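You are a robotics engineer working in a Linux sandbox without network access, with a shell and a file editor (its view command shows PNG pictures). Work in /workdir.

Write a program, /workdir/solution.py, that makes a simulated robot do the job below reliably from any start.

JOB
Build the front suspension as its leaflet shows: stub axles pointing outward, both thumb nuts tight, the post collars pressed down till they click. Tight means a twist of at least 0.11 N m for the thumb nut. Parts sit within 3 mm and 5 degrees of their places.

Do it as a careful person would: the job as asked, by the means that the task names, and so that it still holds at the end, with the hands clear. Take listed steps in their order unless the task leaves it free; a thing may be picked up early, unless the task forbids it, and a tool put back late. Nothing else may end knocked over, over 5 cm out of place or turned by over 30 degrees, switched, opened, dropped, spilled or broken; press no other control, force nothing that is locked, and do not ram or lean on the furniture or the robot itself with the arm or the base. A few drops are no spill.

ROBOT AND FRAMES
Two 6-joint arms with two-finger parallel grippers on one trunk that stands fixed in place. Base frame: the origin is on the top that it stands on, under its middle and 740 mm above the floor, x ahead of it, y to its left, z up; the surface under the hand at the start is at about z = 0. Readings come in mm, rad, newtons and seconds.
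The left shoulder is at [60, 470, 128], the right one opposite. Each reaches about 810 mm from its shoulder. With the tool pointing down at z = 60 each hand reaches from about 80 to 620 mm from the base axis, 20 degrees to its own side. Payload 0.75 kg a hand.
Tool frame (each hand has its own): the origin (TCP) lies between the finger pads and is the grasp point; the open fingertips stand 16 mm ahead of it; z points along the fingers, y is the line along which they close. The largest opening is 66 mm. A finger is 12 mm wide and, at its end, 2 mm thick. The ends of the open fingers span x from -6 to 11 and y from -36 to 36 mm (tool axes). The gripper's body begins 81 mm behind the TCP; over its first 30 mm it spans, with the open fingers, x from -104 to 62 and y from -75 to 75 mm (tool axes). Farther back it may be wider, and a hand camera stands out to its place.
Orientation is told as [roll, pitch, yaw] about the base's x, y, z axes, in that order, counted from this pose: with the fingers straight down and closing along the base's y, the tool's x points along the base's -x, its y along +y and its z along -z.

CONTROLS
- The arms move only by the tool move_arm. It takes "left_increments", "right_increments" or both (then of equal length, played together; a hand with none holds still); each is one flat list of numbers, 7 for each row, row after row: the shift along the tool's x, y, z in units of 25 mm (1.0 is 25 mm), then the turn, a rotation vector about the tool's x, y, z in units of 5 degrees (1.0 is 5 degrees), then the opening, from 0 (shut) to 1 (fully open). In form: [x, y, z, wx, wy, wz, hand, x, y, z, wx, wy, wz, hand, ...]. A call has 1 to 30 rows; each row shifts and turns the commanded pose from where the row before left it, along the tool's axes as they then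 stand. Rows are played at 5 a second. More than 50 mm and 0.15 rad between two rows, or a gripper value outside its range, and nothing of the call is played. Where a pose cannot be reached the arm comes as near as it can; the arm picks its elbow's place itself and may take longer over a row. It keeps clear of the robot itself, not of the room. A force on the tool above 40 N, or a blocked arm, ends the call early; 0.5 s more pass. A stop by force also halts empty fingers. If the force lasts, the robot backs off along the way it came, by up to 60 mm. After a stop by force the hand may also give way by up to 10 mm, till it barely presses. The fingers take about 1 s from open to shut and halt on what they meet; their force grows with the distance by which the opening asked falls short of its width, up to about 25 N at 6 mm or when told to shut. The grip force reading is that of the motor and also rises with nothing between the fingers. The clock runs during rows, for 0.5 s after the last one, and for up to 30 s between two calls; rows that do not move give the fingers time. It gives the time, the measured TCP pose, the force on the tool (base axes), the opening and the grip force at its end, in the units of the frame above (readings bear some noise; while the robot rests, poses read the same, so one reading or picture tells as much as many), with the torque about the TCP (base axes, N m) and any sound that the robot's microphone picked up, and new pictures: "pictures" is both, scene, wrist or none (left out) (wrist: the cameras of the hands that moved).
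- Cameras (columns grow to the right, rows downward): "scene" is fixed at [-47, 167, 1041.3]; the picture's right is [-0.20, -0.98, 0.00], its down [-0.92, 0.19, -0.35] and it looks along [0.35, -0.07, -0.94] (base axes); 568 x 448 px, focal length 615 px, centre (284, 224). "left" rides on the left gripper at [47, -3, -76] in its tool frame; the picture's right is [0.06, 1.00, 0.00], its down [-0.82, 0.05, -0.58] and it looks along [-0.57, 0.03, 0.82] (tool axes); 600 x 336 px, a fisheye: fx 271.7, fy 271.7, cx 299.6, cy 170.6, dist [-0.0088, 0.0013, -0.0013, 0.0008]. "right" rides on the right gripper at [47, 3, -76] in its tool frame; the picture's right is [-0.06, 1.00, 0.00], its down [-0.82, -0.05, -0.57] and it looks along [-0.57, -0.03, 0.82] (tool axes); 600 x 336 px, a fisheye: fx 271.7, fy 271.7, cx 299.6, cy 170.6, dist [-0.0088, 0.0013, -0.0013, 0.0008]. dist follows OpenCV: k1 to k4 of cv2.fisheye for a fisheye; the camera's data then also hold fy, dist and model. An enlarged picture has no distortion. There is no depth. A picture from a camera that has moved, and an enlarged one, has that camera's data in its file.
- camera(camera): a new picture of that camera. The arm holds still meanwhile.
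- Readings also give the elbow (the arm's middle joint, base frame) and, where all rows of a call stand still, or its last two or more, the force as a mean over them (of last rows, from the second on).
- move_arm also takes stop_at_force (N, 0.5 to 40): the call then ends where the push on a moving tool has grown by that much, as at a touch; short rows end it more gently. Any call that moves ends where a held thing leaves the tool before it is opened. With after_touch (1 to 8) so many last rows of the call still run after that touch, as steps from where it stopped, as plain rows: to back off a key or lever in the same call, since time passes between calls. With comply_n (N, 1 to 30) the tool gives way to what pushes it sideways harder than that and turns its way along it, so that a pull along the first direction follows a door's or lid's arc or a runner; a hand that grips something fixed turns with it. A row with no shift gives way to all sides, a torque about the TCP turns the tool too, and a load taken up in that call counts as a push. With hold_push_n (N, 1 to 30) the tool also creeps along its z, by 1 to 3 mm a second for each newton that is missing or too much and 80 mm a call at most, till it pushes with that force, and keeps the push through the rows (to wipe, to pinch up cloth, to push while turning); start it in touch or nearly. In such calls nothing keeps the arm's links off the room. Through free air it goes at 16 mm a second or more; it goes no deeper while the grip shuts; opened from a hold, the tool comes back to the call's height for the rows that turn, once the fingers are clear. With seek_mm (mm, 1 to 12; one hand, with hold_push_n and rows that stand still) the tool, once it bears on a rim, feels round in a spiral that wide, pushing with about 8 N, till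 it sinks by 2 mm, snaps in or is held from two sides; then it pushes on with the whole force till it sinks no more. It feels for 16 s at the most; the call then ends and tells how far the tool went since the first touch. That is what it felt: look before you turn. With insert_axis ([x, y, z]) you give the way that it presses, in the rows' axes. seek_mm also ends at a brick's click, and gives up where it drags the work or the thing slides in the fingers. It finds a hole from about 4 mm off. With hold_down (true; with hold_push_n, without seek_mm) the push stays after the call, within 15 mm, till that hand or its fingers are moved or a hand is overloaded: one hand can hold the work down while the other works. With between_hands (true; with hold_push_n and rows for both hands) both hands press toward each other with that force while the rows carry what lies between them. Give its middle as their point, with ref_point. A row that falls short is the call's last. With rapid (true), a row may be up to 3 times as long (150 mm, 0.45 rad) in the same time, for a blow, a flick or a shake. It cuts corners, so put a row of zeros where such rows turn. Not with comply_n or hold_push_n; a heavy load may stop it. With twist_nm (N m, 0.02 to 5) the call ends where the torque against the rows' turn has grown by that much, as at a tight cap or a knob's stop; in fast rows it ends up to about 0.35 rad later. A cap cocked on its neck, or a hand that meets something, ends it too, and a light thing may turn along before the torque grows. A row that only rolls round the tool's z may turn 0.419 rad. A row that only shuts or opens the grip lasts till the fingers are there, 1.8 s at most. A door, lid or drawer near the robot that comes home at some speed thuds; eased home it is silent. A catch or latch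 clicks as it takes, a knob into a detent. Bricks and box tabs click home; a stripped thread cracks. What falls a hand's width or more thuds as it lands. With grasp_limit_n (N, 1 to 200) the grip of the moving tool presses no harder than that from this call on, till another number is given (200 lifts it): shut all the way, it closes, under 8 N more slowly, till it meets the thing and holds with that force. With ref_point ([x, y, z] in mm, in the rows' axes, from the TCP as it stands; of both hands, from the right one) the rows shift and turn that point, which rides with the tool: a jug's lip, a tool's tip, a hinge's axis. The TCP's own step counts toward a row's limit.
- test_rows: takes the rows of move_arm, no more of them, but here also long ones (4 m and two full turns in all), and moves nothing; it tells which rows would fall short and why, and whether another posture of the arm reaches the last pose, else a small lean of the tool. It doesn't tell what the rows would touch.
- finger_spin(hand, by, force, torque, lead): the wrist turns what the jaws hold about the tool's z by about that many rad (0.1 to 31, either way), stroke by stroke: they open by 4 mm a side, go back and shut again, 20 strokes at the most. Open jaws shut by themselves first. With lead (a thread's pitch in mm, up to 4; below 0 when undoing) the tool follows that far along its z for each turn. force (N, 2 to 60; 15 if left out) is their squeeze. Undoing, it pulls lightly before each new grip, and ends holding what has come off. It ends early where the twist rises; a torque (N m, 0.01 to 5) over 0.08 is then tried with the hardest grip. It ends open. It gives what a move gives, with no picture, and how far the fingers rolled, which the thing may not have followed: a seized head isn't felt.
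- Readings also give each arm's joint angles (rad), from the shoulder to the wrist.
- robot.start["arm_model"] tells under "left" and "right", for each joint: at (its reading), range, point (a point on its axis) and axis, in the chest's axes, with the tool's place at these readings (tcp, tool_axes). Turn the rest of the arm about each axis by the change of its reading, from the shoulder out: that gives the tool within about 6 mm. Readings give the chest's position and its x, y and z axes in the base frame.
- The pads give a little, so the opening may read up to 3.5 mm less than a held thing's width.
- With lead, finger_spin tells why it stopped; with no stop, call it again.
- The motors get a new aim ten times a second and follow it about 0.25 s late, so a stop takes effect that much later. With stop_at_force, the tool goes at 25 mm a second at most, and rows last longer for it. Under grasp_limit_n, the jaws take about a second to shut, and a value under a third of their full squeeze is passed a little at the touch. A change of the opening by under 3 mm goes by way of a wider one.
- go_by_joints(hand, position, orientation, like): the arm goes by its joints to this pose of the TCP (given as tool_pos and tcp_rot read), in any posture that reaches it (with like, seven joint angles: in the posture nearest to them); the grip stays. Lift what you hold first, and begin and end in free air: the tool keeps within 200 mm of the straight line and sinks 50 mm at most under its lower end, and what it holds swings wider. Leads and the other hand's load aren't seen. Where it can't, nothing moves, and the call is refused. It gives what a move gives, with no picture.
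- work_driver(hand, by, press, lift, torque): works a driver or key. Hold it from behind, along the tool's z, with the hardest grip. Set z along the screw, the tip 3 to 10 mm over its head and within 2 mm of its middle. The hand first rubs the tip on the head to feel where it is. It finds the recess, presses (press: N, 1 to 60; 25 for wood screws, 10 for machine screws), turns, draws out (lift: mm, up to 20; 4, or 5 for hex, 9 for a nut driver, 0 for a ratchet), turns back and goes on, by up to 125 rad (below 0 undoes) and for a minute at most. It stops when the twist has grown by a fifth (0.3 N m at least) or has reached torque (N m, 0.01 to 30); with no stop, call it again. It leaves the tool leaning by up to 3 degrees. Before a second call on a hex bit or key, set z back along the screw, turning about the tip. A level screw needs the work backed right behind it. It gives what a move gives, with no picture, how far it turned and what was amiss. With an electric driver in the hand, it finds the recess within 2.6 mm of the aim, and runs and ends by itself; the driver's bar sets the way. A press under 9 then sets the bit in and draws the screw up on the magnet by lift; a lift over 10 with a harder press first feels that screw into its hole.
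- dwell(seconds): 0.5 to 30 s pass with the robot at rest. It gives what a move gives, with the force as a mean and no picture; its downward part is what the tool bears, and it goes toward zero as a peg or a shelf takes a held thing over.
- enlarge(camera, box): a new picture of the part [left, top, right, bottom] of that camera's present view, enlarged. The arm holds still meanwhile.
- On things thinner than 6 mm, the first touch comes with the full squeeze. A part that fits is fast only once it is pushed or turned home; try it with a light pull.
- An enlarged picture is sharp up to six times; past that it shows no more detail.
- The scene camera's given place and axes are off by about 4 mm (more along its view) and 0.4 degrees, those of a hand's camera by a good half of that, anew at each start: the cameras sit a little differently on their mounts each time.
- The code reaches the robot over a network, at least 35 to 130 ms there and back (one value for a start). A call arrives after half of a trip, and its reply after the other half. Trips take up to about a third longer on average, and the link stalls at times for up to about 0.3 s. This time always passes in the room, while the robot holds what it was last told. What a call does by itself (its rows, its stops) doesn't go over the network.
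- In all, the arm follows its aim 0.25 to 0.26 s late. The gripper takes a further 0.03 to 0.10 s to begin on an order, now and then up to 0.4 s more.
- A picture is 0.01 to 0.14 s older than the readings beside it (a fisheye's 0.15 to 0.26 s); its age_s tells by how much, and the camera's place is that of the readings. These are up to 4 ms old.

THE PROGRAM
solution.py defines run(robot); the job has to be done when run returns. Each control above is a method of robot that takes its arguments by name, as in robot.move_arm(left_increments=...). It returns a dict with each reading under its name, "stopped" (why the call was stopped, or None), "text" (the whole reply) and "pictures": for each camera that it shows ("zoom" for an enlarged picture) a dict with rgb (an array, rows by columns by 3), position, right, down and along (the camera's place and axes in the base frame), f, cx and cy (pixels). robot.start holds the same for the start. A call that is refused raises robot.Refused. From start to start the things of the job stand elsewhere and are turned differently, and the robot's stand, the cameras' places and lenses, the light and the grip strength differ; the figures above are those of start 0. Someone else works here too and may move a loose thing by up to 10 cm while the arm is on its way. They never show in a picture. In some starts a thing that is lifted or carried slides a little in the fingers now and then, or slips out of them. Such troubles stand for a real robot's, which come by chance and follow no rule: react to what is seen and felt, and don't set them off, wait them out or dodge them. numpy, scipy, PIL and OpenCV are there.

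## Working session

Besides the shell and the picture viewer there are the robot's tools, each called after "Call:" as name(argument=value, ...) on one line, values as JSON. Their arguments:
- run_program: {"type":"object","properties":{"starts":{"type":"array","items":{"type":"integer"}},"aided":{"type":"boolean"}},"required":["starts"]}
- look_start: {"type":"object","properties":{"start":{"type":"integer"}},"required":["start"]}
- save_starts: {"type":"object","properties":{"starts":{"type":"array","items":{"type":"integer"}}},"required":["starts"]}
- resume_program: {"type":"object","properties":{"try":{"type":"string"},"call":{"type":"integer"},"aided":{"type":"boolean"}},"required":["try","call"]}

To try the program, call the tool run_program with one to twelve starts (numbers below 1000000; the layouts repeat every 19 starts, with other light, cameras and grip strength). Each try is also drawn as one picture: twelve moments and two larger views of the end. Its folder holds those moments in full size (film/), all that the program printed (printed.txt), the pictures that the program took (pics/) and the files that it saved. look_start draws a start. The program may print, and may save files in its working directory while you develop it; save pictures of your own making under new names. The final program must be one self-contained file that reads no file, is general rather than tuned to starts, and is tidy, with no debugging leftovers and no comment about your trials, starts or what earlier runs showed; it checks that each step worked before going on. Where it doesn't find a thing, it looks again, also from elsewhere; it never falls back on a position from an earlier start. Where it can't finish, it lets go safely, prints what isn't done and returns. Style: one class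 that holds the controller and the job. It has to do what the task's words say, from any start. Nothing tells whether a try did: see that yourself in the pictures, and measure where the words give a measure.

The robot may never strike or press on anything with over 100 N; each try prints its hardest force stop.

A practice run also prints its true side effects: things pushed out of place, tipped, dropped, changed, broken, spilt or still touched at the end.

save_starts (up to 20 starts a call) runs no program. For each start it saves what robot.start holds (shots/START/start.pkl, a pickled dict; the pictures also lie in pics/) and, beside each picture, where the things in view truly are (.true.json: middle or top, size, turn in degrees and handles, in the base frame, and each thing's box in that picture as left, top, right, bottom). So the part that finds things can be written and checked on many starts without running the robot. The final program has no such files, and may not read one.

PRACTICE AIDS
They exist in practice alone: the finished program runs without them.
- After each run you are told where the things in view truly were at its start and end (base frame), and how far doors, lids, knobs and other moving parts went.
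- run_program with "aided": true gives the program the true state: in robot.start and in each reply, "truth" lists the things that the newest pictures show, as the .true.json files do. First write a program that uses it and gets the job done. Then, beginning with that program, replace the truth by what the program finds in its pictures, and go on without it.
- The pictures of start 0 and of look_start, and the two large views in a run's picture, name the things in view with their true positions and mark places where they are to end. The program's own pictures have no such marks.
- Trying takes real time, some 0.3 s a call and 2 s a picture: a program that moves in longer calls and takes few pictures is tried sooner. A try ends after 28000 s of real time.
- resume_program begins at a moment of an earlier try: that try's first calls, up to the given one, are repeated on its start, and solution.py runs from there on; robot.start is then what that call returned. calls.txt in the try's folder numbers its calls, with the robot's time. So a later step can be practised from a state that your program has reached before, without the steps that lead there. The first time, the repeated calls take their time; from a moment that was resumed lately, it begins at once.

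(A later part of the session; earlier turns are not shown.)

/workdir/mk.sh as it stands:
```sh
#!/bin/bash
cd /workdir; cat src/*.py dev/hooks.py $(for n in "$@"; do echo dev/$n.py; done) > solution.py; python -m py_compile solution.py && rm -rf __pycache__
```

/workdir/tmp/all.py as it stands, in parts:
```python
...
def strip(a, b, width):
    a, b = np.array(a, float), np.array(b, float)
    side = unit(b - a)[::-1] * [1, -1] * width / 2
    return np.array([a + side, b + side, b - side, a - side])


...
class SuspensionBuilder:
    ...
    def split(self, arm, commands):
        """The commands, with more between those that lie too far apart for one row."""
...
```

View /workdir/runs/022_start50/film.png

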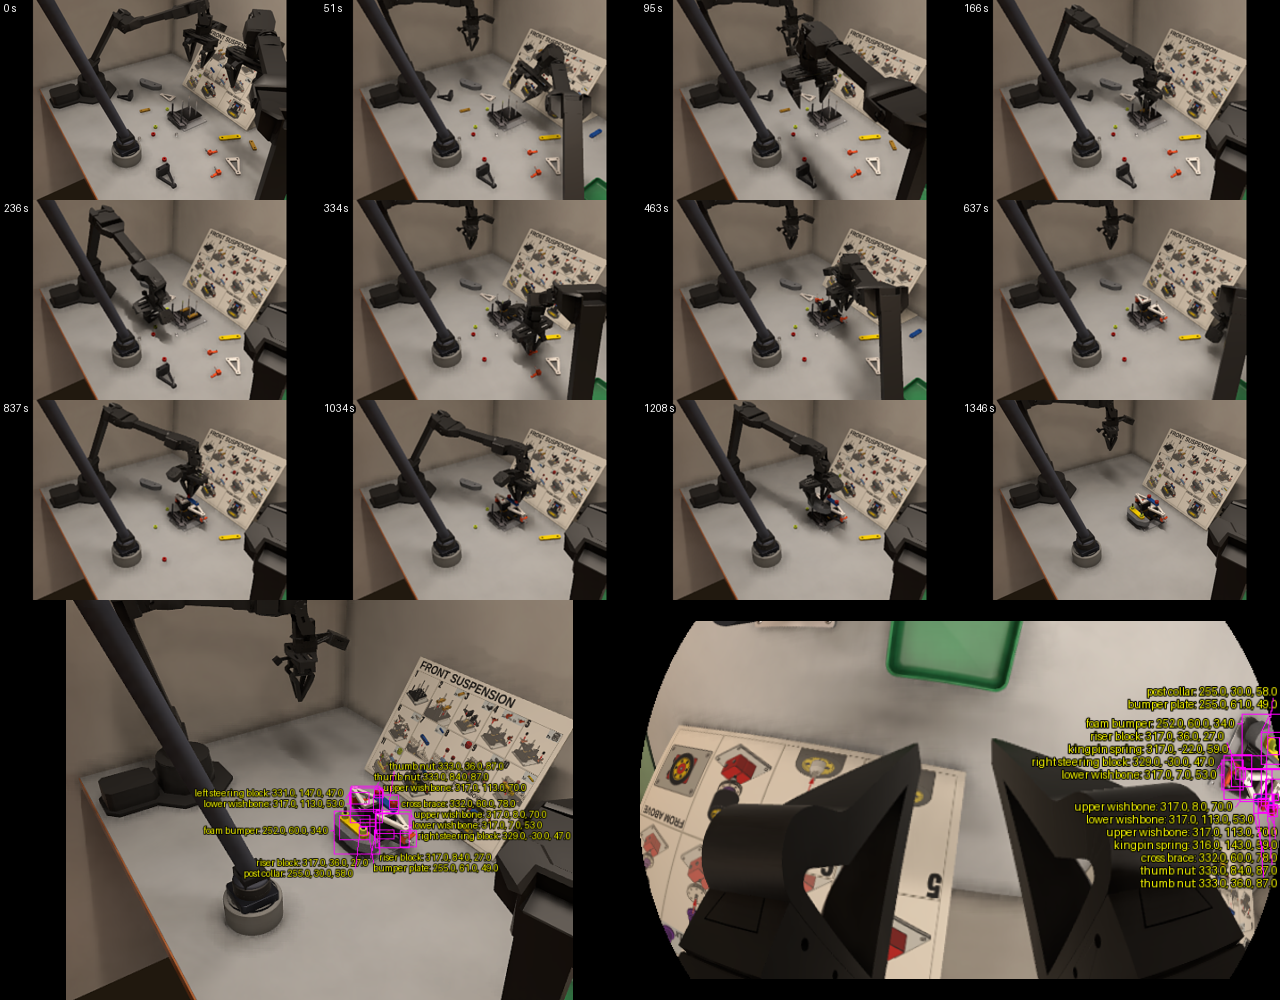

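```bash
cd /workdir && sed -i 's/^LEANS = .*/LEANS = (0, 8, 16, 25, 35, 42)/' src/e_ctl.py && export OMP_NUM_THREADS=1; (python plan1.py runs/022_start50 runs/013_start{20,22,23,26,27} > tmp/p1.txt 2>&1 &  python plan1.py runs/013_start{30,31,32,33,35,36,37} > tmp/p2.txt 2>&1; wait); cat tmp/p1.txt tmp/p2.txt | cut -c1-420
```

```text
6 views, missing [] off [('post collar', array([276., 154.]))]
50 plan 10 s [318.55  60.13] ribl:L0/0 ribl:R8/1(1.6) lowi:L25/3>L0/0 lowi:R8/1(1.8) stbl:R0/0>L0/0 stbl:R0/1 kisp:L0/0 tL0/0 kisp:R8/1(0.8) tR0/0 upwi:L0/0 upwi:R0/0(2.0) crbr:R42/5>L0/0 thnu:L0/0 thnu:L0/0 fobu:L0/0(0.6) bupl:R0/0(1.1) poco:L8/1(0.9) poco:L0/0
Traceback (most recent call last):
  File "/workdir/plan1.py", line 9, in <module>
    if m['tag']!='survey' or all(p.place is not None for p in b.parts) or any(f for _,_,f in m['parts']): continue
                                                                          ~~~^^^^^^^^^^^^^^^^^^^^^^^^^^^
  File "/workdir/plan1.py", line 9, in <genexpr>
    if m['tag']!='survey' or all(p.place is not None for p in b.parts) or any(f for _,_,f in m['parts']): continue
                                                                                    ^^^^^
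ValueError: not enough values to unpack (expected 3, got 2)
Traceback (most recent call last):
  File "/workdir/plan1.py", line 9, in <module>
    if m['tag']!='survey' or all(p.place is not None for p in b.parts) or any(f for _,_,f in m['parts']): continue
                                                                          ~~~^^^^^^^^^^^^^^^^^^^^^^^^^^^
  File "/workdir/plan1.py", line 9, in <genexpr>
    if m['tag']!='survey' or all(p.place is not None for p in b.parts) or any(f for _,_,f in m['parts']): continue
                                                                                    ^^^^^
ValueError: not enough values to unpack (expected 3, got 2)
```

```bash
cd /workdir && sed -i "s/any(f for _,_,f in m\['parts'\])/any(x[2:]==(True,) for x in m['parts'])/" plan1.py && ./mk.sh x_build
```

```text
(no output)
```

Call:
run_program(starts=[58,64])

```text
start 58: the program ran to its end; ended at 2487 s after 1299 calls; force stops 0; side effects: none; picture: runs/026_start58/film.png
truly, at the start (base frame, mm): riser block middle [461.0, 72.0, 4.0], turned -92.0 degrees; lower wishbone middle [383.0, 167.0, 23.0], turned -116.0 degrees; left steering block middle [174.0, 99.0, 9.0], turned 27.0 degrees; kingpin spring middle [350.0, 356.0, 6.0], turned -80.0 degrees; upper wishbone middle [269.0, 225.0, 4.0], turned 73.0 degrees; riser block middle [165.0, 20.0, 4.0], turned 65.0 degrees; lower wishbone middle [90.0, -141.0, 23.0], turned -38.0 degrees; right steering block middle [368.0, -159.0, 9.0], turned -44.0 degrees; kingpin spring middle [279.0, -68.0, 6.0], turned 45.0 degrees; upper wishbone middle [217.0, -172.0, 4.0], turned -117.0 degrees; cross brace middle [396.0, -327.0, 4.0], turned -57.0 degrees; foam bumper middle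 [531.0, 319.0, 11.0], turned 16.0 degrees; bumper plate middle [457.0, -60.0, 4.0], turned -65.0 degrees; thumb nut middle [226.0, 39.0, 6.0], turned -109.0 degrees; post collar middle [278.0, 136.0, 5.0], turned -107.0 degrees; thumb nut middle [180.0, -94.0, 6.0], turned -98.0 degrees
truly, at the end (base frame, mm): riser block middle [367.0, 34.0, 27.0], turned 90.0 degrees; lower wishbone middle [367.0, 63.0, 53.0], turned 90.0 degrees; left steering block middle [379.0, 100.0, 47.0], turned -90.0 degrees; kingpin spring middle [367.0, -73.0, 59.0], turned -36.0 degrees; upper wishbone middle [366.0, 63.0, 70.0], turned 91.0 degrees; riser block middle [367.0, -14.0, 27.0], turned 90.0 degrees; lower wishbone middle [367.0, -43.0, 53.0], turned -90.0 degrees; right steering block middle [379.0, -80.0, 47.0], turned -90.0 degrees; kingpin spring middle [367.0, 91.0, 59.0], turned -108.0 degrees; upper wishbone middle [368.0, -43.0, 70.0], turned -90.0 degrees; cross brace middle [383.0, 10.0, 78.0], turned 91.0 degrees; foam bumper middle [302.0, 10.0, 34.0], turned -90.0 degrees; bumper plate middle [305.0, 10.0, 49.0], turned -90.0 degrees; thumb nut middle [383.0, 34.0, 87.0], turned 77.0 degrees; post collar middle [305.0, -20.0, 58.0], turned 153.0 degrees; thumb nut middle [383.0, -14.0, 87.0], turned 174.0 degrees
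Not done: a thumb nut may not be tight
wall 3565 cpu 165

start 64: the program ran to its end; ended at 2218 s after 1231 calls; force stops 0; side effects: none; picture: runs/026_start64/film.png
truly, at the start (base frame, mm): riser block middle [269.0, 125.0, 4.0], turned 120.0 degrees; lower wishbone middle [455.0, -39.0, 23.0], turned -99.0 degrees; left steering block middle [386.0, -70.0, 9.0], turned -114.0 degrees; kingpin spring middle [307.0, 303.0, 6.0], turned -159.0 degrees; upper wishbone middle [314.0, 204.0, 4.0], turned 122.0 degrees; riser block middle [165.0, -27.0, 4.0], turned -48.0 degrees; lower wishbone middle [171.0, -168.0, 23.0], turned 160.0 degrees; right steering block middle [326.0, -135.0, 9.0], turned -89.0 degrees; kingpin spring middle [300.0, -84.0, 6.0], turned 12.0 degrees; upper wishbone middle [347.0, -244.0, 4.0], turned -89.0 degrees; cross brace middle [441.0, -183.0, 4.0], turned -158.0 degrees; foam bumper middle [418.0, 379.0, 11.0], turned -150.0 degrees; bumper plate middle [394.0, 130.0, 4.0], turned -3.0 degrees; thumb nut middle [203.0, 217.0, 6.0], turned -65.0 degrees; post collar middle [220.0, 91.0, 5.0], turned 143.0 degrees; thumb nut middle [235.0, -100.0, 6.0], turned -89.0 degrees
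truly, at the end (base frame, mm): riser block middle [367.0, 34.0, 27.0], turned 90.0 degrees; lower wishbone middle [367.0, 63.0, 53.0], turned 90.0 degrees; left steering block middle [379.0, 100.0, 47.0], turned -90.0 degrees; kingpin spring middle [367.0, -71.0, 59.0], turned -105.0 degrees; upper wishbone middle [367.0, 63.0, 70.0], turned 90.0 degrees; riser block middle [367.0, -14.0, 27.0], turned -90.0 degrees; lower wishbone middle [367.0, -43.0, 54.0], turned -90.0 degrees; right steering block middle [379.0, -80.0, 47.0], turned -90.0 degrees; kingpin spring middle [366.0, 91.0, 59.0], turned -55.0 degrees; upper wishbone middle [367.0, -43.0, 70.0], turned -90.0 degrees; cross brace middle [383.0, 10.0, 78.0], turned 90.0 degrees; foam bumper middle [302.0, 11.0, 34.0], turned -90.0 degrees; bumper plate middle [305.0, 11.0, 49.0], turned -90.0 degrees; thumb nut middle [383.0, -14.0, 92.0], turned 111.0 degrees; post collar middle [305.0, -20.0, 58.0], turned 56.0 degrees; thumb nut middle [383.0, 34.0, 87.0], turned -31.0 degrees
Not done: a thumb nut may not be tight
wall 3037 cpu 167
```

```bash
cd /workdir; cat > sm.py <<'E'
import sys,re
for run in sys.argv[1:]:
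    L=open(run+'/log.txt').read().split('\n'); print('==',run)
    out=[];t0=0
    for l in L:
        if not l.strip(): continue
        w=l.split()
        if not w[0].isdigit(): print(l[:200]); continue
        t=int(w[0]); k=w[4]
        if k=='SAVED': out.append('| %d'%t)
        elif k=='plan': out.append(w[5][:2]+w[6][:2]+('>' if not l.endswith('None') else ''))
        elif k=='engage': out.append('e')
        elif k=='stroke': out.append('s' if l.endswith('False') else 'T')
        elif k=='off': out.append('o')
        elif k=='tighten': out.append('t'+w[5][0])
        elif k=='clearing': out.append('CLR')
        elif k=='LOST': out.append('LOST(%s)'%l.split("'")[1][4:])
        elif k=='surveyed;': out.append('srv%d%s'%(t,l.split('missing')[1].strip(' []')))
        elif k=='STOP' and 'torque grew' not in l: out.append('STOP(%s)'%('force' if 'limit' in l else 'left' if 'left the' in l else 'reach'))
        elif k=='SOUND': out.append('*'+l.split('heard: ')[1].split("'")[0])
        elif k=='grasp': out.append('g')
        elif k=='CRASH': out.append('CRASH')
    print(re.sub(r' (?=[eosTg]\b)','',' '.join(out)))
E
python sm.py runs/026*; grep -n -A75 "plan thumb nut" runs/026_start64/log.txt | cut -c1-200 | head -150
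```

```text
== runs/026_start58
srv242 | 242 riblge | 304 riblge | 352 lowige | 403 lowige | 457 lestge | 510 ristge | 561 kispge | 621 kisp>g kispge | 702 upwige | 746 upwige | 791 crbrge | 838 thnuge tlsssssssssT | 1110 thnuge trsoooooooosoooos LOST(thumb nut is not on its screw) srv1364 thnuge trsssoosssssssssss troosossssssssooos trossosssosssossos | 2284 fobuge | 2332 buplge | 2386 pocoge *snap | 2434 pocoge *snap
== runs/026_start64
srv294 | 294 CLR lest>g CLR bupl>g riblge | 404 riblge | 453 lowi>g lowige | 538 lowige | 586 lest>g lestge | 662 ristge | 708 kispge | 764 kisp>g kispge | 846 upwige | 887 upwige | 928 crbrge | 976 thnuge tlsssssssssT | 1246 thnuge troosssossssoossss trsossossoooooosss trsoossossooooossT | 1992 fobuge | 2046 buplge | 2097 pocogee *snap | 2163 pocoge *snap
180: 976 140 c558 v115 plan thumb nut [ 233.93 -100.54    0.  ] left 0.84 8.00 None
181- 988 141 c562 v116 inspect thumb nut 0.31 [ 1.27 -0.11 -0.53] [-0.58  0.18  0.06  0.    0.13  0.82]
182- 995 141 c567 v116 grasp 14.80 [-0.76  1.03  0.25 -0.11 -0.03  0.07] 33.30
183- 998 141 c570 v117 grip thumb nut 0.39 107.75 [-0.16 -0.04  0.   -0.23  0.68  0.06] 14.80 0.39 0.27
184-1004 142 c573 v118 chassis 0.75 169.37 [ 0.06  0.09  0.16  0.02 -0.06 -0.03]
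185-1007 142 c576 v119 grip thumb nut 0.37 105.72 [ 0.03  0.06  0.03 -0.05  0.12  0.01] 14.60 0.37 0.28
186-1015 142 c581 v119 engage 0 0 [-0.18 -0.13  1.77]
187-1016 142 c582 v119 sink 5 [ 1.07 -0.47 -4.78] [4.38, -5.24, 5.43]
188-1018 142 c583 v119 sink 2 [ 0.92 -0.19 -0.01] [4.54, -6.37, 7.05]
189-1023 143 c588 v120 check thumb nut 0.38 146.76 [ 0.32  0.58  0.81 -0.28  0.43  0.45] [0.38 0.37] 0.13
190-1028 143 c591 v121 chassis 0.77 575.24 [-0.08  0.24  0.41  0.07  0.1  -0.05]
191-1028 143 c591 v121 tighten left 0.00
192-1037 143 c598 v121 pinch [0.13 0.65 8.72] 14.60 [ -1.  -1.  17.  -4. -11.   0.   2.  43.  28.  -0.  -4.   6.]
193-1045 143 c599 v121 stroke 0 [-0.49 -0.09  7.38] -2.09 14.60 False
194-1058 143 c606 v121 pinch [ 0.2  -0.02  9.99] 14.60 [ -1.  -1.  17.  -4. -11.   0.   2.  43.  28.  -0.  -4.   6.]
195-1064 143 c607 v121 stroke 1 [-0.1  -0.13  9.48] -2.09 14.60 False
196-1080 143 c616 v121 pinch [0.56 0.89 6.94] 14.60 [ -1.  -1.  17.  -4. -11.   0.   2.  43.  28.  -0.  -4.   6.]
197-1088 143 c617 v121 stroke 2 [-1.2  -0.1   6.19] -2.09 14.60 False
198-1099 143 c623 v121 pinch [-0.07 -0.46  6.7 ] 14.50 [ -1.  -1.  17.  -4. -11.   0.   2.  43.  28.  -0.  -4.   6.]
199-1106 143 c624 v121 stroke 3 [0.62 0.05 6.41] -2.09 14.50 False
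200-1122 143 c633 v121 pinch [0.13 0.12 9.01] 14.60 [ -1.  -1.  17.  -4. -11.   0.   2.  43.  28.  -0.  -4.   6.]
201-1128 143 c634 v121 stroke 4 [-0.29 -0.22  8.48] -2.09 14.60 False
202-1144 144 c643 v121 pinch [ 0.    0.09 10.3 ] 14.60 [ -1.  -1.  17.  -4. -11.   0.   2.  43.  28.  -0.  -4.   6.]
203-1150 144 c644 v121 stroke 5 [-0.1  -0.03  9.78] -2.09 14.60 False
204-1166 144 c653 v121 pinch [0.31 0.35 9.42] 14.60 [ -1.  -1.  17.  -4. -11.   0.   2.  43.  28.  -0.  -4.   6.]
205-1173 144 c654 v121 stroke 6 [-0.49 -0.2   8.79] -2.09 14.60 False
206-1188 144 c663 v121 pinch [0.37 0.73 9.94] 14.60 [ -1.  -1.  17.  -4. -11.   0.   2.  43.  28.  -0.  -4.   6.]
207-1195 144 c664 v121 stroke 7 [-0.99 -0.07  9.46] -2.10 14.60 False
208-1208 144 c671 v121 pinch [0.33 0.73 8.61] 14.60 [ -1.  -1.  17.  -4. -11.   0.   2.  43.  28.  -0.  -4.   6.]
209-1217 144 c672 v121 stroke 8 [-0.73 -0.02  8.26] -2.09 14.60 False
210-1233 144 c681 v121 pinch [0.69 1.49 7.16] 14.60 [ -1.  -1.  17.  -4. -11.   0.   2.  43.  28.  -0.  -4.   6.]
211-1234 144 c682 v121 STOP move_arm stopped in row 4 (left hand): the torque grew by the amount asked; the commanded pose is now the measured one []
212-1238 144 c684 v121 STOP move_arm stopped in row 5 (left hand): the torque grew by the amount asked; the commanded pose is now the measured one []
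213-1241 144 c686 v121 STOP move_arm stopped in row 5 (left hand): the torque grew by the amount asked; the commanded pose is now the measured one []
214-1241 144 c687 v121 stroke 9 [1.39 0.65 6.85] 1.42 14.60 True
215-1246 144 c692 v122 check thumb nut 0.41 143.03 [ 0.24  0.02  0.44  0.46 -0.7   0.8 ] [0.4  0.41] 0.40
216-1246 144 c692 v122 SAVED
217:1246 145 c692 v122 plan thumb nut [203.45 218.95   0.  ] left 0.84 8.00 None
218-1252 145 c695 v123 inspect thumb nut 0.35 [ 1.46 -0.16 -0.97] [-0.56 -1.06 -0.26  0.02  0.06  0.59]
219-1261 145 c701 v123 grasp 14.60 [-0.41 -0.89  0.58  0.04 -0.03  0.21] 33.40
220-1264 146 c704 v124 grip thumb nut 0.37 105.70 [-0.55 -0.    0.34  0.04  0.44 -0.01] 14.60 0.37 0.24
221-1270 146 c707 v125 chassis 0.76 361.40 [ 0.22  0.02  0.13 -0.05 -0.08 -0.01]
222-1273 147 c710 v126 grip thumb nut 0.38 106.67 [ 0.15 -0.04 -0.02 -0.15  0.49 -0.  ] 14.60 0.38 0.26
223-1281 147 c715 v126 engage 0 0 [-0.68 -0.21  0.39]
224-1282 147 c716 v126 sink 5 [ 0.05 -0.51 -3.96] [8.36, -11.0, 3.88]
225-1284 147 c717 v126 sink 2 [ 0.17 -0.78  0.04] [-6.83, 9.77, 2.1]
226-1288 147 c722 v127 check thumb nut 0.37 146.78 [0.44 0.09 0.68 0.26 0.94 0.3 ] [0.37 0.37] 0.11
227-1298 148 c726 v128 chassis 0.76 601.85 [ 0.02  0.27  0.09 -0.02  0.07 -0.05]
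228-1298 148 c726 v128 tighten right 0.06
229-1304 148 c730 v128 off [-0.26  0.4   5.42]
230-1309 148 c734 v128 off [-1.58 -1.94  3.49]
231-1314 148 c738 v128 pinch [-0.48  0.12  6.64] 14.60 [ -3.  11. -10.  -4.  -3.  -2.   2.  60.  14.   2.   9.   0.]
232-1320 148 c739 v128 stroke 2 [ 0.03 -0.28  8.63] -2.09 14.60 False
233-1333 148 c746 v128 pinch [-0.14  0.27  6.01] 14.60 [ -3.  11. -10.  -4.  -3.  -2.   2.  60.  14.   2.   9.   0.]
234-1341 148 c748 v128 stroke 3 [ 0.18 -0.34  6.71] -2.09 14.60 False
235-1356 148 c757 v128 pinch [-0.03  0.37  8.94] 14.60 [ -3.  11. -10.  -4.  -3.  -2.   2.  60.  14.   2.   9.   0.]
236-1364 148 c759 v128 stroke 4 [-0.1  -0.47 10.11] -2.09 14.60 False
237-1378 148 c766 v128 off [-1.26 -0.77  5.46]
238-1384 148 c771 v128 pinch [-0.44  0.5   7.43] 14.50 [ -3.  11. -10.  -4.  -3.  -2.   2.  60.  14.   2.   9.   0.]
239-1392 148 c773 v128 stroke 6 [ 0.53 -0.16  8.2 ] -2.10 14.50 False
240-1403 148 c779 v128 pinch [-0.09  0.6   8.19] 14.50 [ -3.  11. -10.  -4.  -3.  -2.   2.  60.  14.   2.   9.   0.]
241-1411 148 c781 v128 stroke 7 [ 0.25 -0.14 10.36] -2.10 14.50 False
242-1425 148 c789 v128 pinch [-0.82  0.16  4.32] 14.50 [ -3.  11. -10.  -4.  -3.  -2.   2.  60.  14.   2.   9.   0.]
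243-1433 149 c791 v128 stroke 8 [ 0.2  -0.16  7.41] -2.10 14.50 False
244-1445 149 c797 v128 pinch [0.2  0.63 8.09] 14.50 [ -3.  11. -10.  -4.  -3.  -2.   2.  60.  14.   2.   9.   0.]
245-1452 149 c799 v128 stroke 9 [ 1.1  -0.03  8.77] -2.10 14.50 False
246-1466 149 c806 v128 off [ 0.14  2.07 11.59]
247-1470 149 c809 v128 off [0.13 0.41 4.72]
248-1477 149 c815 v128 pinch [-0.39  1.25  7.81] 14.50 [ -3.  11. -10.  -4.  -3.  -2.   2.  60.  14.   2.   9.   0.]
249-1484 149 c817 v128 stroke 12 [ 1.22  0.15 11.99] -2.10 14.50 False
250-1500 149 c826 v128 pinch [-0.75  1.99  8.59] 14.50 [ -3.  11. -10.  -4.  -3.  -2.   2.  60.  14.   2.   9.   0.]
251-1509 149 c828 v128 stroke 13 [ 2.01 -0.23 12.57] -2.11 14.50 False
252-1524 149 c837 v128 pinch [-0.58  0.5   7.29] 14.50 [ -3.  11. -10.  -4.  -3.  -2.   2.  60.  14.   2.   9.   0.]
253-1525 149 c838 v128 STOP move_arm stopped in row 3 (right hand): the torque grew by the amount asked; the commanded pose is now the measured one []
254-1528 149 c840 v128 STOP move_arm stopped in row 5 (right hand): the torque grew by the amount asked; the commanded pose is now the measured one []
255-1533 149 c842 v128 STOP move_arm stopped in row 10 (right hand): the torque grew by the amount asked; the commanded pose is now the measured one []
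256-1534 149 c843 v128 stroke 14 [-4.75  2.65  7.  ] 1.53 13.80 False
257-1544 149 c852 v128 pinch [0.06 0.41 8.41] 14.50 [ -3.  11. -10.  -4.  -3.  -2.   2.  60.  14.   2.   9.   0.]
258-1551 149 c853 v128 stroke 15 [ 0.37 -0.48 11.69] -2.09 14.50 False
259-1562 150 c859 v129 check thumb nut 0.36 143.54 [-0.31 -0.41  5.24 -0.56 -0.41  0.19] [0.1  0.36] 0.36
260-1566 150 c862 v130 chassis 0.76 606.13 [-0.06  0.35  0.16  0.03  0.03 -0.09]
261-1566 150 c862 v130 tighten right 0.06
262-1576 150 c870 v130 pinch [ 0.27 -0.04 12.15] 14.60 [-3. 10. -4. -2. -7.  1.  2. 60. 16.  2.  3.  4.]
263-1582 150 c871 v130 stroke 0 [-0.45 -0.16 10.26] -2.09 14.60 False
264-1596 150 c878 v130 off [-0.68  0.5  12.28]
265-1600 150 c882 v130 pinch [ 0.14 -0.74  7.49] 14.60 [-3. 10. -4. -2. -7.  1.  2. 60. 16.  2.  3.  4.]
266-1607 150 c883 v130 stroke 2 [-0.48 -0.49  8.88] -2.10 14.60 False
267-1620 150 c890 v130 pinch [-0.66  0.78  9.16] 14.50 [-3. 10. -4. -2. -7.  1.  2. 60. 16.  2.  3.  4.]
268-1626 150 c891 v130 stroke 3 [ 1.1  -0.8   9.33] -2.10 14.50 False
269-1640 150 c898 v130 off [-0.09 -0.44 12.97]
270-1647 150 c904 v130 pinch [-0.13  0.31  9.17] 14.60 [-3. 10. -4. -2. -7.  1.  2. 60. 16.  2.  3.  4.]
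271-1654 150 c905 v130 stroke 5 [ 0.08 -0.64 10.05] -2.10 14.60 False
272-1670 151 c914 v130 pinch [0.05 0.18 9.48] 14.50 [-3. 10. -4. -2. -7.  1.  2. 60. 16.  2.  3.  4.]
273-1676 151 c915 v130 stroke 6 [ 0.4  -0.01 10.76] -2.09 14.50 False
274-1690 151 c922 v130 off [-0.38 -0.73 11.39]
275-1695 151 c926 v130 off [-0.15 -0.72 10.88]
276-1699 151 c929 v130 off [-0.86 -0.66 10.39]
277-1704 151 c933 v130 off [-0.12 -0.83 11.08]
278-1706 151 c935 v130 off [-0.56 -0.64 10.49]
279-1712 151 c939 v130 off [-0.95 -0.23 12.38]
280-1717 151 c944 v130 pinch [-0.53  0.37  9.45] 14.60 [-3. 10. -4. -2. -7.  1.  2. 60. 16.  2.  3.  4.]
281-1724 151 c945 v130 stroke 13 [ 0.55 -0.61  9.95] -2.10 14.60 False
282-1740 151 c954 v130 pinch [-0.24  0.15 10.49] 14.60 [-3. 10. -4. -2. -7.  1.  2. 60. 16.  2.  3.  4.]
283-1747 151 c955 v130 stroke 14 [ 0.1  -0.49 12.45] -2.10 14.60 False
284-1763 151 c964 v130 pinch [-0.03  0.4   8.87] 14.50 [-3. 10. -4. -2. -7.  1.  2. 60. 16.  2.  3.  4.]
285-1770 151 c965 v130 stroke 15 [ 0.17 -0.29  8.17] -2.10 14.50 False
286-1781 152 c971 v131 check thumb nut 0.34 143.74 [ 0.31 -0.57  5.03  0.06 -0.08  0.43] [0.12 0.34] 0.33
287-1784 152 c974 v132 chassis 0.75 605.83 [-0.11  0.08  0.2  -0.02  0.08 -0.1 ]
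288-1784 152 c974 v132 tighten right 0.06
289-1792 152 c980 v132 pinch [ 0.34 -0.92 11.22] 14.60 [ -2.  10. -10.  -2.  -6. -10.   3.  60.  14.   2.   8.  -1.]
290-1800 152 c982 v132 stroke 0 [-0.65 -0.05  9.3 ] -2.11 14.60 False
291-1813 152 c989 v132 off [-0.61  0.82 10.72]
292-1816 152 c991 v132 off [ 0.16 -0.   10.71]
```

```bash
cd /workdir; ls; wc -l src/*.py; cat mk.sh; ls dev; ls runs | tail -20
```

```text
an11.py
an11b.py
an7.py
an7b.py
an7c.py
an9.py
col1.py
col2.py
det.py
det2.py
det3.py
det4.py
dev
findch.py
fit_c7.py
fitf.py
fitp.py
fitp2.py
gr.py
grid.py
leaf.py
leaf2.py
lib.py
mk.sh
models.py
mos.py
mv.py
old
pics
plan1.py
plan2.py
rect.py
runs
shots
sm.py
solution.py
spr.py
spr2.py
src
st1.py
start0
t1.py
tmp
  256 src/a_geom.py
  158 src/b_shapes.py
  181 src/c_view.py
  122 src/d_arm.py
  363 src/e_ctl.py
   87 src/f_find.py
   89 src/g_hold.py
  363 src/h_job.py
 1619 total
#!/bin/bash
cd /workdir; cat src/*.py dev/hooks.py $(for n in "$@"; do echo dev/$n.py; done) > solution.py; python -m py_compile solution.py && rm -rf __pycache__
base.py
hooks.py
kin.py
models.py
x_build.py
x_close.py
x_col.py
x_gbj.py
x_nut.py
x_nut2.py
x_survey.py
019_start35
020_start35
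021_start35
022_start38
022_start39
022_start42
022_start45
022_start46
022_start49
022_start50
022_start52
022_start55
022_start56
023_start38
023_start46
023_start55
024_start55
025_start39
026_start58
026_start64
```

```bash
cd /workdir; cat src/e_ctl.py
```

```text
# ---------------------------------------------------------------- the controller and the job

LEANS = (0, 8, 16, 25, 35, 42)
SURVEY_FRAME = (180, 0, 420, 240)
LEAFLET_SIDES = (0, -635)
THREAD = 4.5
STROKE = 2.1
TIGHT = 0.12
PINCH = np.array([0.0, 0.0, 12.5])
STANDING = spread(20, 20, 0.8, 0.3, 0.3, 20)


class SuspensionBuilder:
    """Calibrates both arms on the chassis, finds the parts and fits them in the leaflet's order."""

    def __init__(self, robot):
        self.robot = robot
        self.arms = [arm_of(robot.start, side) for side in ("left", "right")]
        self.reply = robot.start
        self.chassis = None
        self.leaflets = []
        self.strays = np.zeros((0, 3))
        self.latched = False
        self.left_undone = []
        self.sightings = []
        self.covariance = np.diag(UNKNOWN_SIGMA ** 2)
        self.steps = leaflet_steps()
        self.parts = [Record(kind=step.kind, place=None, fitted=False, quality=0.0, failures=[], clear=False) for step in self.steps]
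        self.active = None

    # ------------------------------------------------------------ moving

    def listen(self, reply):
        """Keeps whether the last catch that was heard took or let go."""
        for line in re.findall("^heard.*", reply["text"], re.MULTILINE):
            for sound in re.findall("snap|click|pop", line):
                self.latched = sound != "pop"
        return reply

    def call(self, control, **arguments):
        self.reply = self.listen(getattr(self.robot, control)(**arguments))
        for arm in self.arms:
            angles = np.array(self.reply[arm.side + "_joint angles"])[JOINTS]
            q = solve(arm, tool_pose(self.reply, arm.side), angles)
            arm.q = q if q is not None and np.abs(q - angles).max() < 0.05 else angles
            arm.width = self.reply[arm.side + "_grip_width"]
        return self.reply

    def anchor(self, arm):
        """Makes the arm's present pose its command, from which the next rows count."""
        arm.command, arm.aim = arm.q.copy(), chain(arm, arm.q)[0]
        position, orientation, like = (self.reply[f"{arm.side}_{name}"] for name in ("tool_pos", "tcp_rot", "joint angles"))
        with suppress(self.robot.Refused):
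            self.call("go_by_joints", hand=arm.side, position=position, orientation=orientation, like=like)

    def play(self, arm, commands, **options):
        """Plays one row for each set of joint angles; gives the reason if they were not all played as given."""
        for first in range(0, len(commands), 30):
            rows = []
            for arm.command in commands[first:first + 30]:
                aim = chain(arm, arm.command)[0]
                step = twist_of(inv(arm.aim) @ aim)
                rows += [*step[:3] / 25, *step[3:] / rad(5), arm.opening]
                arm.aim = aim
            reply = self.call("move_arm", **{arm.side + "_increments": [float(v) for v in rows]}, **options)
            stop = reply["stopped"] or "out of reach" * ("out of reach" in reply["text"])
            if stop:
                self.anchor(arm)
            if arm.held and (arm.width < 4 or "left the tool" in stop):
                raise LookupError(f"the {arm.held.kind.name} slipped out of the hand")
            if stop:
                return stop
        return ""

    def glide(self, arm, waypoints, speed=40.0, rest=0, free=True, **options):
        """Leads the joints through the waypoints, each command ahead by its joint's friction.

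        Where the arm comes to rest in free air, it learns that friction.
        """
        way = np.array([arm.q, *(waypoints or [arm.q])])
        steps = [twist_of(inv(chain(arm, a)[0]) @ chain(arm, b)[0]) for a, b in zip(way, way[1:])]
        lengths = [max(norm(step[:3]) / speed, norm(step[3:]) / 0.125, np.abs(b - a).max() / 0.125, 1e-3)
                   for step, a, b in zip(steps, way, way[1:])]
        marks = np.r_[0, np.cumsum(lengths)]
        count = int(np.ceil(marks[-1] + 1))
        pace = np.r_[0.5, np.ones(count - 2), 0.5]
        path = np.array([np.interp(np.cumsum(pace) / pace.sum() * marks[-1], marks, column) for column in way.T]).T
        commands, lag, before = [], arm.q - arm.command, arm.q
        for q in path:
            lag = np.clip(lag - 4 * (q - before), *arm.band)
            commands.append(q - lag)
            before = q
        stop = self.play(arm, self.split(arm, commands) + commands[-1:] * rest, **options)
        if rest and free and not stop:
            at_edge = np.abs(arm.band - lag) < 1e-9
            arm.band += np.clip(arm.q - path[-1], -0.01, 0.01) * (0.25 + 0.35 * at_edge) * at_edge.any(0)
            arm.band[1] = np.maximum(arm.band[1], arm.band[0] + 0.002)
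        return stop

    def guide(self, arm, goal, **options):
        """Leads the tool along a straight line to its true pose."""
        start, way, q = true_tool(arm, arm.q), [], arm.q
        miss = miss_of(goal, start)
        for share in np.linspace(0, 1, int(norm(miss[:3]) / 12) + 2)[1:]:
            q = reach(arm, pose(start[:3, 3] + share * miss[:3], turn(share * miss[3:]) @ start[:3, :3]), q, strict=False)
            way.append(q)
        return self.glide(arm, way, **options)

    def steer(self, arm, goal, points, across, along, tries=5, free=True):
        """Corrects the tool's pose by the readings till these points of its frame are that near to their places."""
        for attempt in range(tries + 1):
            miss = apply(goal, points) - apply(true_tool(arm, arm.q), points)
            if norm(miss[:, :2], axis=1).max() < across and abs(miss[:, 2].mean()) < along:
                return True
            if attempt == tries or self.guide(arm, goal, speed=8, rest=2, free=free):
                return False

    def split(self, arm, commands):
        """The commands, with more between those that lie too far apart for one row."""
        out, before = [], arm.command
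        for command in commands:
            step = twist_of(inv(chain(arm, before)[0]) @ chain(arm, command)[0])
            count = int(max(norm(step[:3]) / 48, norm(step[3:]) / 0.145)) + 1
            out += list(np.linspace(before, command, count + 1)[1:])
            before = command
        return out

    def set_opening(self, arm, width):
        arm.opening = float(np.clip(width / OPEN, 0, 1))
        self.play(arm, [arm.command])

    def ease(self, arm):
        """Sets the commands amid the joints' friction, so that the arm stays put while its hand rolls."""
        self.play(arm, [np.r_[(arm.q - arm.band.mean(0))[:5], arm.command[5]]] * 2)

    def roll(self, arm, angle, pace=0.14, **options):
        """Turns the last joint alone to this angle; tells whether a rising twist stopped it."""
        count = int(np.ceil(abs(angle - arm.command[5]) / pace))
        commands = list(np.linspace(arm.command, np.r_[arm.command[:5], angle], count + 1)[1:])
        return "torque" in self.play(arm, commands, **options)

    # ------------------------------------------------------------ keeping clear

    def furniture(self):
        return [(TRUNK, np.eye(4))] + [(FOOT, pose(arm.points[1] * [1, 1, 0])) for arm in self.arms] + self.leaflets

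    def clutter(self, skip=None):
        """Points on the chassis and on the parts that lie about."""
        clouds = [apply(part.place, part.kind.shape.cloud) for part in self.parts
                  if part is not skip and part.place is not None and all(part is not arm.held for arm in self.arms)]
        if self.chassis is not None:
            clouds.append(apply(self.chassis, CHASSIS.cloud))
        return np.concatenate(clouds + [np.zeros((1, 3))])

    def room(self, tool, width, clutter, load=()):
        """The least distance of the hand and its load from the clutter, the furniture and the walls."""
        shapes = [(PALM, tool), *fingers_at(tool, width), *load]
        least = 50.0
        for shape, place in shapes:
            near = clutter[norm(clutter - apply(place, shape.middle), axis=1) < shape.radius + 20]
            if len(near):
                least = min(least, distance(shape, place, near).min())
        palm = apply(tool, PALM.point)
        least = min(least, self.arms[0].points[1, 1] + FOOT_RADIUS - np.abs(palm[:, 1]).max(), palm[:, 2].min() - 5)
        hand = np.concatenate([palm] + [apply(place, shape.corners) for shape, place in shapes[1:3]])
        for shape, place in self.furniture():
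            least = min(least, distance(shape, place, hand).min())
        return least

    def load_of(self, arm, tool):
        return [(arm.held.kind.shape, tool @ arm.grip)] if arm.held else []

    def raised(self, arm, q, height):
        """Waypoints from q straight up, or up and toward mid reach, till hand and load are above this height."""
        tool = true_tool(arm, q)
        lowest = min(apply(place, shape.corners)[:, 2].min()
                     for shape, place in fingers_at(tool, arm.width) + self.load_of(arm, tool))
        inward = (arm.points[1] - tool[:3, 3]) * [1, 1, 0]
        inward = unit(inward) * np.sign(norm(inward) - 400)
        way, pull = [], 0
        rise = max(0.0, height - lowest)
        for up in np.linspace(0, rise, int(np.ceil(rise / 25)) + 1)[1:]:
            while (found := reach(arm, shifted(tool, Z * up + inward * pull), q)) is None and pull < 150:
                pull += 4
            if found is not None:
                way.append(q := found)
        return way

    def travel(self, arm, goal, rest=0, width=None, heights=(-100, 30, 65, 115, 170, 230)):
        """Goes to the joint angles by the lowest way that is clear, or by the highest after a knock."""
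        clutter = self.clutter()
        arm.opening = arm.opening if width is None else width / OPEN
        width = max(arm.width, arm.opening * OPEN)

        def room_at(q):
            tool = true_tool(arm, q)
            return min(self.room(tool, width, clutter, self.load_of(arm, tool)), tool[2, 3] - 8)

        best = None
        near = norm((true_tool(arm, goal) - true_tool(arm, arm.q))[:2, 3]) < 30
        for height in [height for height in heights if near or height > 60]:
            up, down = self.raised(arm, arm.q, height), self.raised(arm, goal, height)
            a, b = ([arm.q] + up)[-1], ([goal] + down)[-1]
            ends = min(room_at(arm.q) + 3 * len(up), room_at(goal) + 3 * len(down))
            count = int(np.abs(b - a) @ [20, 20, 20, 8, 8, 5]) + 2
            least = min(room_at(q) for q in np.linspace(a, b, count + 1))
            if best is None or least > best[0]:
                best = least, up + down[::-1] + [goal]
            if least >= min(14, ends - 0.5):
                break
        if "force" in self.glide(arm, best[1], rest=rest) and len(heights) > 1:
            self.travel(arm, goal, rest, heights=heights[-1:])

    def activate(self, arm):
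        """Clears the table's middle for this arm."""
        if arm is not self.active:
            self.park(self.arms[arm is self.arms[0]])
            self.active = arm

    def park(self, arm):
        side = np.sign(arm.points[1, 1])
        self.travel(arm, reach(arm, hand_pose((340, 390 * side, 200), side * -0.3)))

    # ------------------------------------------------------------ seeing

    def look(self, arm, points=None, frame=None):
        """An enlarged picture of the points, or of a square of the camera's view, with the arm at rest."""
        focal, centre, size = arm.lens
        self.call("dwell", seconds=0.5)
        if frame is None:
            local = apply(inv(true_tool(arm, arm.q) @ true_mount(arm)), points)
            off = np.arctan2(norm(local[:, :2], axis=1), local[:, 2])
            pixels = centre + focal * unit(local[:, :2]) * off[:, None]
            side = np.clip(np.ptp(pixels, axis=0).max() + 12, 70, 300)
            corner = np.clip((pixels.min(0) + pixels.max(0) - side) / 2, 0, np.array(size) - side)
            frame = (*corner, *corner + side)
        view = view_of(self.listen(self.robot.enlarge(camera=arm.side, box=[int(v) for v in frame]))["pictures"]["zoom"])
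        view.arm, view.q = arm, arm.q.copy()
        view.fingers = fingers_at(inv(true_mount(arm)), arm.width)
        return view

    @staticmethod
    def camera_of(view):
        return true_tool(view.arm, view.q) @ true_mount(view.arm)

    def viewpoint(self, arm, target, span, yaw, pitch=0.0, roll=0.0, above=13.0):
        """Joint angles that show the target from this far, so many degrees above the picture's middle."""
        tool = hand_pose((0, 0, 0), yaw, pitch, roll)
        sight = apply(true_mount(arm), span * np.array([0, -np.sin(rad(above)), np.cos(rad(above))]))
        return reach(arm, shifted(tool, target - apply(tool, sight)))

    def overlook(self, arm, target, span, yaw=0.0):
        """Joint angles, well clear of everything, that show a spot on the table as steeply as may be; else None."""
        clutter = self.clutter()
        for pitch in rad([20, 10, 0, 30, -10]):
            q = self.viewpoint(arm, target, span, self.heading(arm, target) + yaw, pitch, above=12)
            if q is not None and self.room(true_tool(arm, q), OPEN, clutter) > 25:
                return q
        return None

    def heading(self, arm, target):
        return np.arctan2(*(target - arm.points[1])[1::-1])

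    # ------------------------------------------------------------ calibrating

    def sighting_rates(self, arm, q):
        """Where the camera should see the chassis, and how that changes with the unknowns."""
        camera, slope = camera_rates(arm, q)
        out = np.zeros((6, len(UNKNOWN_SIGMA)))
        first = ERRORS * (arm is self.arms[1])
        out[:, first:first + ERRORS] = -adjoint(inv(self.chassis)) @ slope
        out[[0, 1, 5], [-3, -2, -1]] = 1
        return inv(camera) @ self.chassis, out

    def add_sighting(self, view, fit):
        """Adjusts the arms' errors and the chassis's place to all the sightings of the chassis so far."""
        tool = adjoint(inv(fit.place) @ inv(true_mount(view.arm)))
        noise = np.linalg.inv(fit.information) + tool @ np.linalg.inv(spread(.2, .2, .2, .07, .07, .07)) @ tool.T
        self.sightings.append((view.arm, view.q, fit.place, np.linalg.inv(noise)))
        prior = 1 / UNKNOWN_SIGMA ** 2
        for attempt in range(4):
            information = np.diag(prior)
            pull = -prior * np.r_[self.arms[0].error, self.arms[1].error, 0, 0, 0]
            for arm, q, place, weight in self.sightings:
                expected, slope = self.sighting_rates(arm, q)
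                miss = twist_of(inv(expected) @ place)
                trust = weight / (1 + miss @ weight @ miss / 30) if attempt > 1 else weight
                information += slope.T @ trust @ slope
                pull += slope.T @ trust @ miss
            self.covariance = np.linalg.inv(information)
            step = self.covariance @ pull
            self.arms[0].error += step[:ERRORS]
            self.arms[1].error += step[ERRORS:-3]
            self.chassis = self.chassis @ pose((*step[-3:-1], 0), yaw=step[-1])

    def sight_chassis(self, view):
        """Finds the chassis near where it is expected and learns from it; tells whether it was found."""
        place, slope = self.sighting_rates(view.arm, view.q)
        doubt = slope @ self.covariance @ slope.T + np.linalg.inv(spread(.7, .7, .7, .25, .25, .25))
        blur = np.sqrt(np.trace(doubt[:2, :2])) * view.f / place[2, 3]
        start = slide(view, CHASSIS, place, view.fingers, int(min(3 * blur, 140)))[1] if blur > 8 else place
        fit = refine(view, CHASSIS, start, np.linalg.inv(doubt), view.fingers,
                     (30, 20, 14, 10, 7, 5, 4) if blur > 8 else (12, 7, 5, 4), anchor=place)
        fit = refine(view, CHASSIS, fit.place, spread(9, 9, 9, 5, 5, 5), view.fingers, (5, 4))
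        if fit.quality > 0.55 and fit.count > 150:
            self.add_sighting(view, fit)
        return fit.quality > 0.55 and fit.count > 150

    def find_chassis(self):
        """Searches the table for the chassis at any turn, from one place after another."""
        for arm, spot in ((0, (340, 50)), (1, (340, -50)), (0, (420, 200)), (1, (420, -200)), (1, (200, 0))):
            arm, target = self.arms[arm], np.array([*spot, 0.0])
            self.activate(arm)
            self.travel(arm, self.viewpoint(arm, target, 400, self.heading(arm, target), above=17), rest=3)
            view = self.look(arm, frame=(185, 0, 415, 230))
            guesses = [pose(target + [x, y, 0], yaw=yaw)
                       for x, y, yaw in product((0, -70, 70), (0, -70, 70), rad(np.arange(0, 360, 7.5)))]
            fit = hunt(view, self.camera_of(view), CHASSIS, guesses, spread(20, 20, 10, 3, 3, 6), 60, tries=8)
            if fit.quality > 0.5 and fit.count > 200:
                self.chassis = upright(self.camera_of(view) @ fit.place)
                self.add_sighting(view, fit)
                self.leaflets = [(LEAFLET_ZONE, pose(self.chassis[:3, 3] + (130, y, 0))) for y in LEAFLET_SIDES]
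                return
        raise RuntimeError("the chassis was not found")

    def calibrate(self, arm):
        """Looks at the chassis from those poses that tell most about the arm's errors."""
        self.activate(arm)
        target, clutter = apply(self.chassis, (-12, 0, 30)), self.clutter()
        choices = []
        for yaw, pitch, roll, span in product(rad([-135, -90, -45, 0, 45, 90, 135]), rad([-22, 0, 22]),
                                              rad([-22, 0, 22]), (210, 300)):
            q = self.viewpoint(arm, target, span, self.heading(arm, target) + yaw, pitch, roll)
            if q is not None and (tool := true_tool(arm, q))[2, 3] > 135 and self.room(tool, OPEN, clutter) > 25:
                slope = self.sighting_rates(arm, q)[1]
                blur = span / 200
                choices.append((q, slope.T @ spread(.3 * blur, .3 * blur, .4 * blur, .1, .1, .1) @ slope))
        found = 0
        while found < 6:
            if not choices:
                raise RuntimeError(f"the {arm.side} camera does not see the chassis clearly")
            gains = [np.linalg.slogdet(np.eye(len(information)) + self.covariance @ information)[1] - 0.7 * np.abs(q - arm.q).max()
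                     for q, information in choices]
            self.travel(arm, choices.pop(int(np.argmax(gains)))[0], rest=3)
            found += self.sight_chassis(self.look(arm, apply(self.chassis, 1.15 * CHASSIS.corners)))


    def sight_leaflet(self, arm, index):
        """Measures where a leaflet stands behind the chassis, by its lower left corner."""
        usual = pose(self.chassis[:3, 3] + (130, LEAFLET_SIDES[index], 0))
        for span, yaw in ((330, 0.0), (400, 0.0), (330, 0.6), (330, -0.6)):
            q = self.overlook(arm, apply(usual, (0, 170, 0)), span, yaw)
            if q is None:
                continue
            self.travel(arm, q, rest=3)
            view = self.look(arm, frame=SURVEY_FRAME)
            guesses = [usual @ pose((x, y, 0), yaw=rad(yaw))
                       for x, y, yaw in product((0, -15, 15), (0, -25, 25, -50, 50), range(-6, 7, 2))]
            fit = hunt(view, self.camera_of(view), LEAFLET, guesses, STANDING, 15, tries=6)
            self.note('leaflet', fit.quality, fit.count, twist_of(inv(usual) @ self.camera_of(view) @ fit.place) * [1, 1, 1, 57, 57, 57])
            if fit.quality > 0.6 and fit.count > 50:
                self.leaflets[index] = LEAFLET, upright(self.camera_of(view) @ fit.place)
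                return
```

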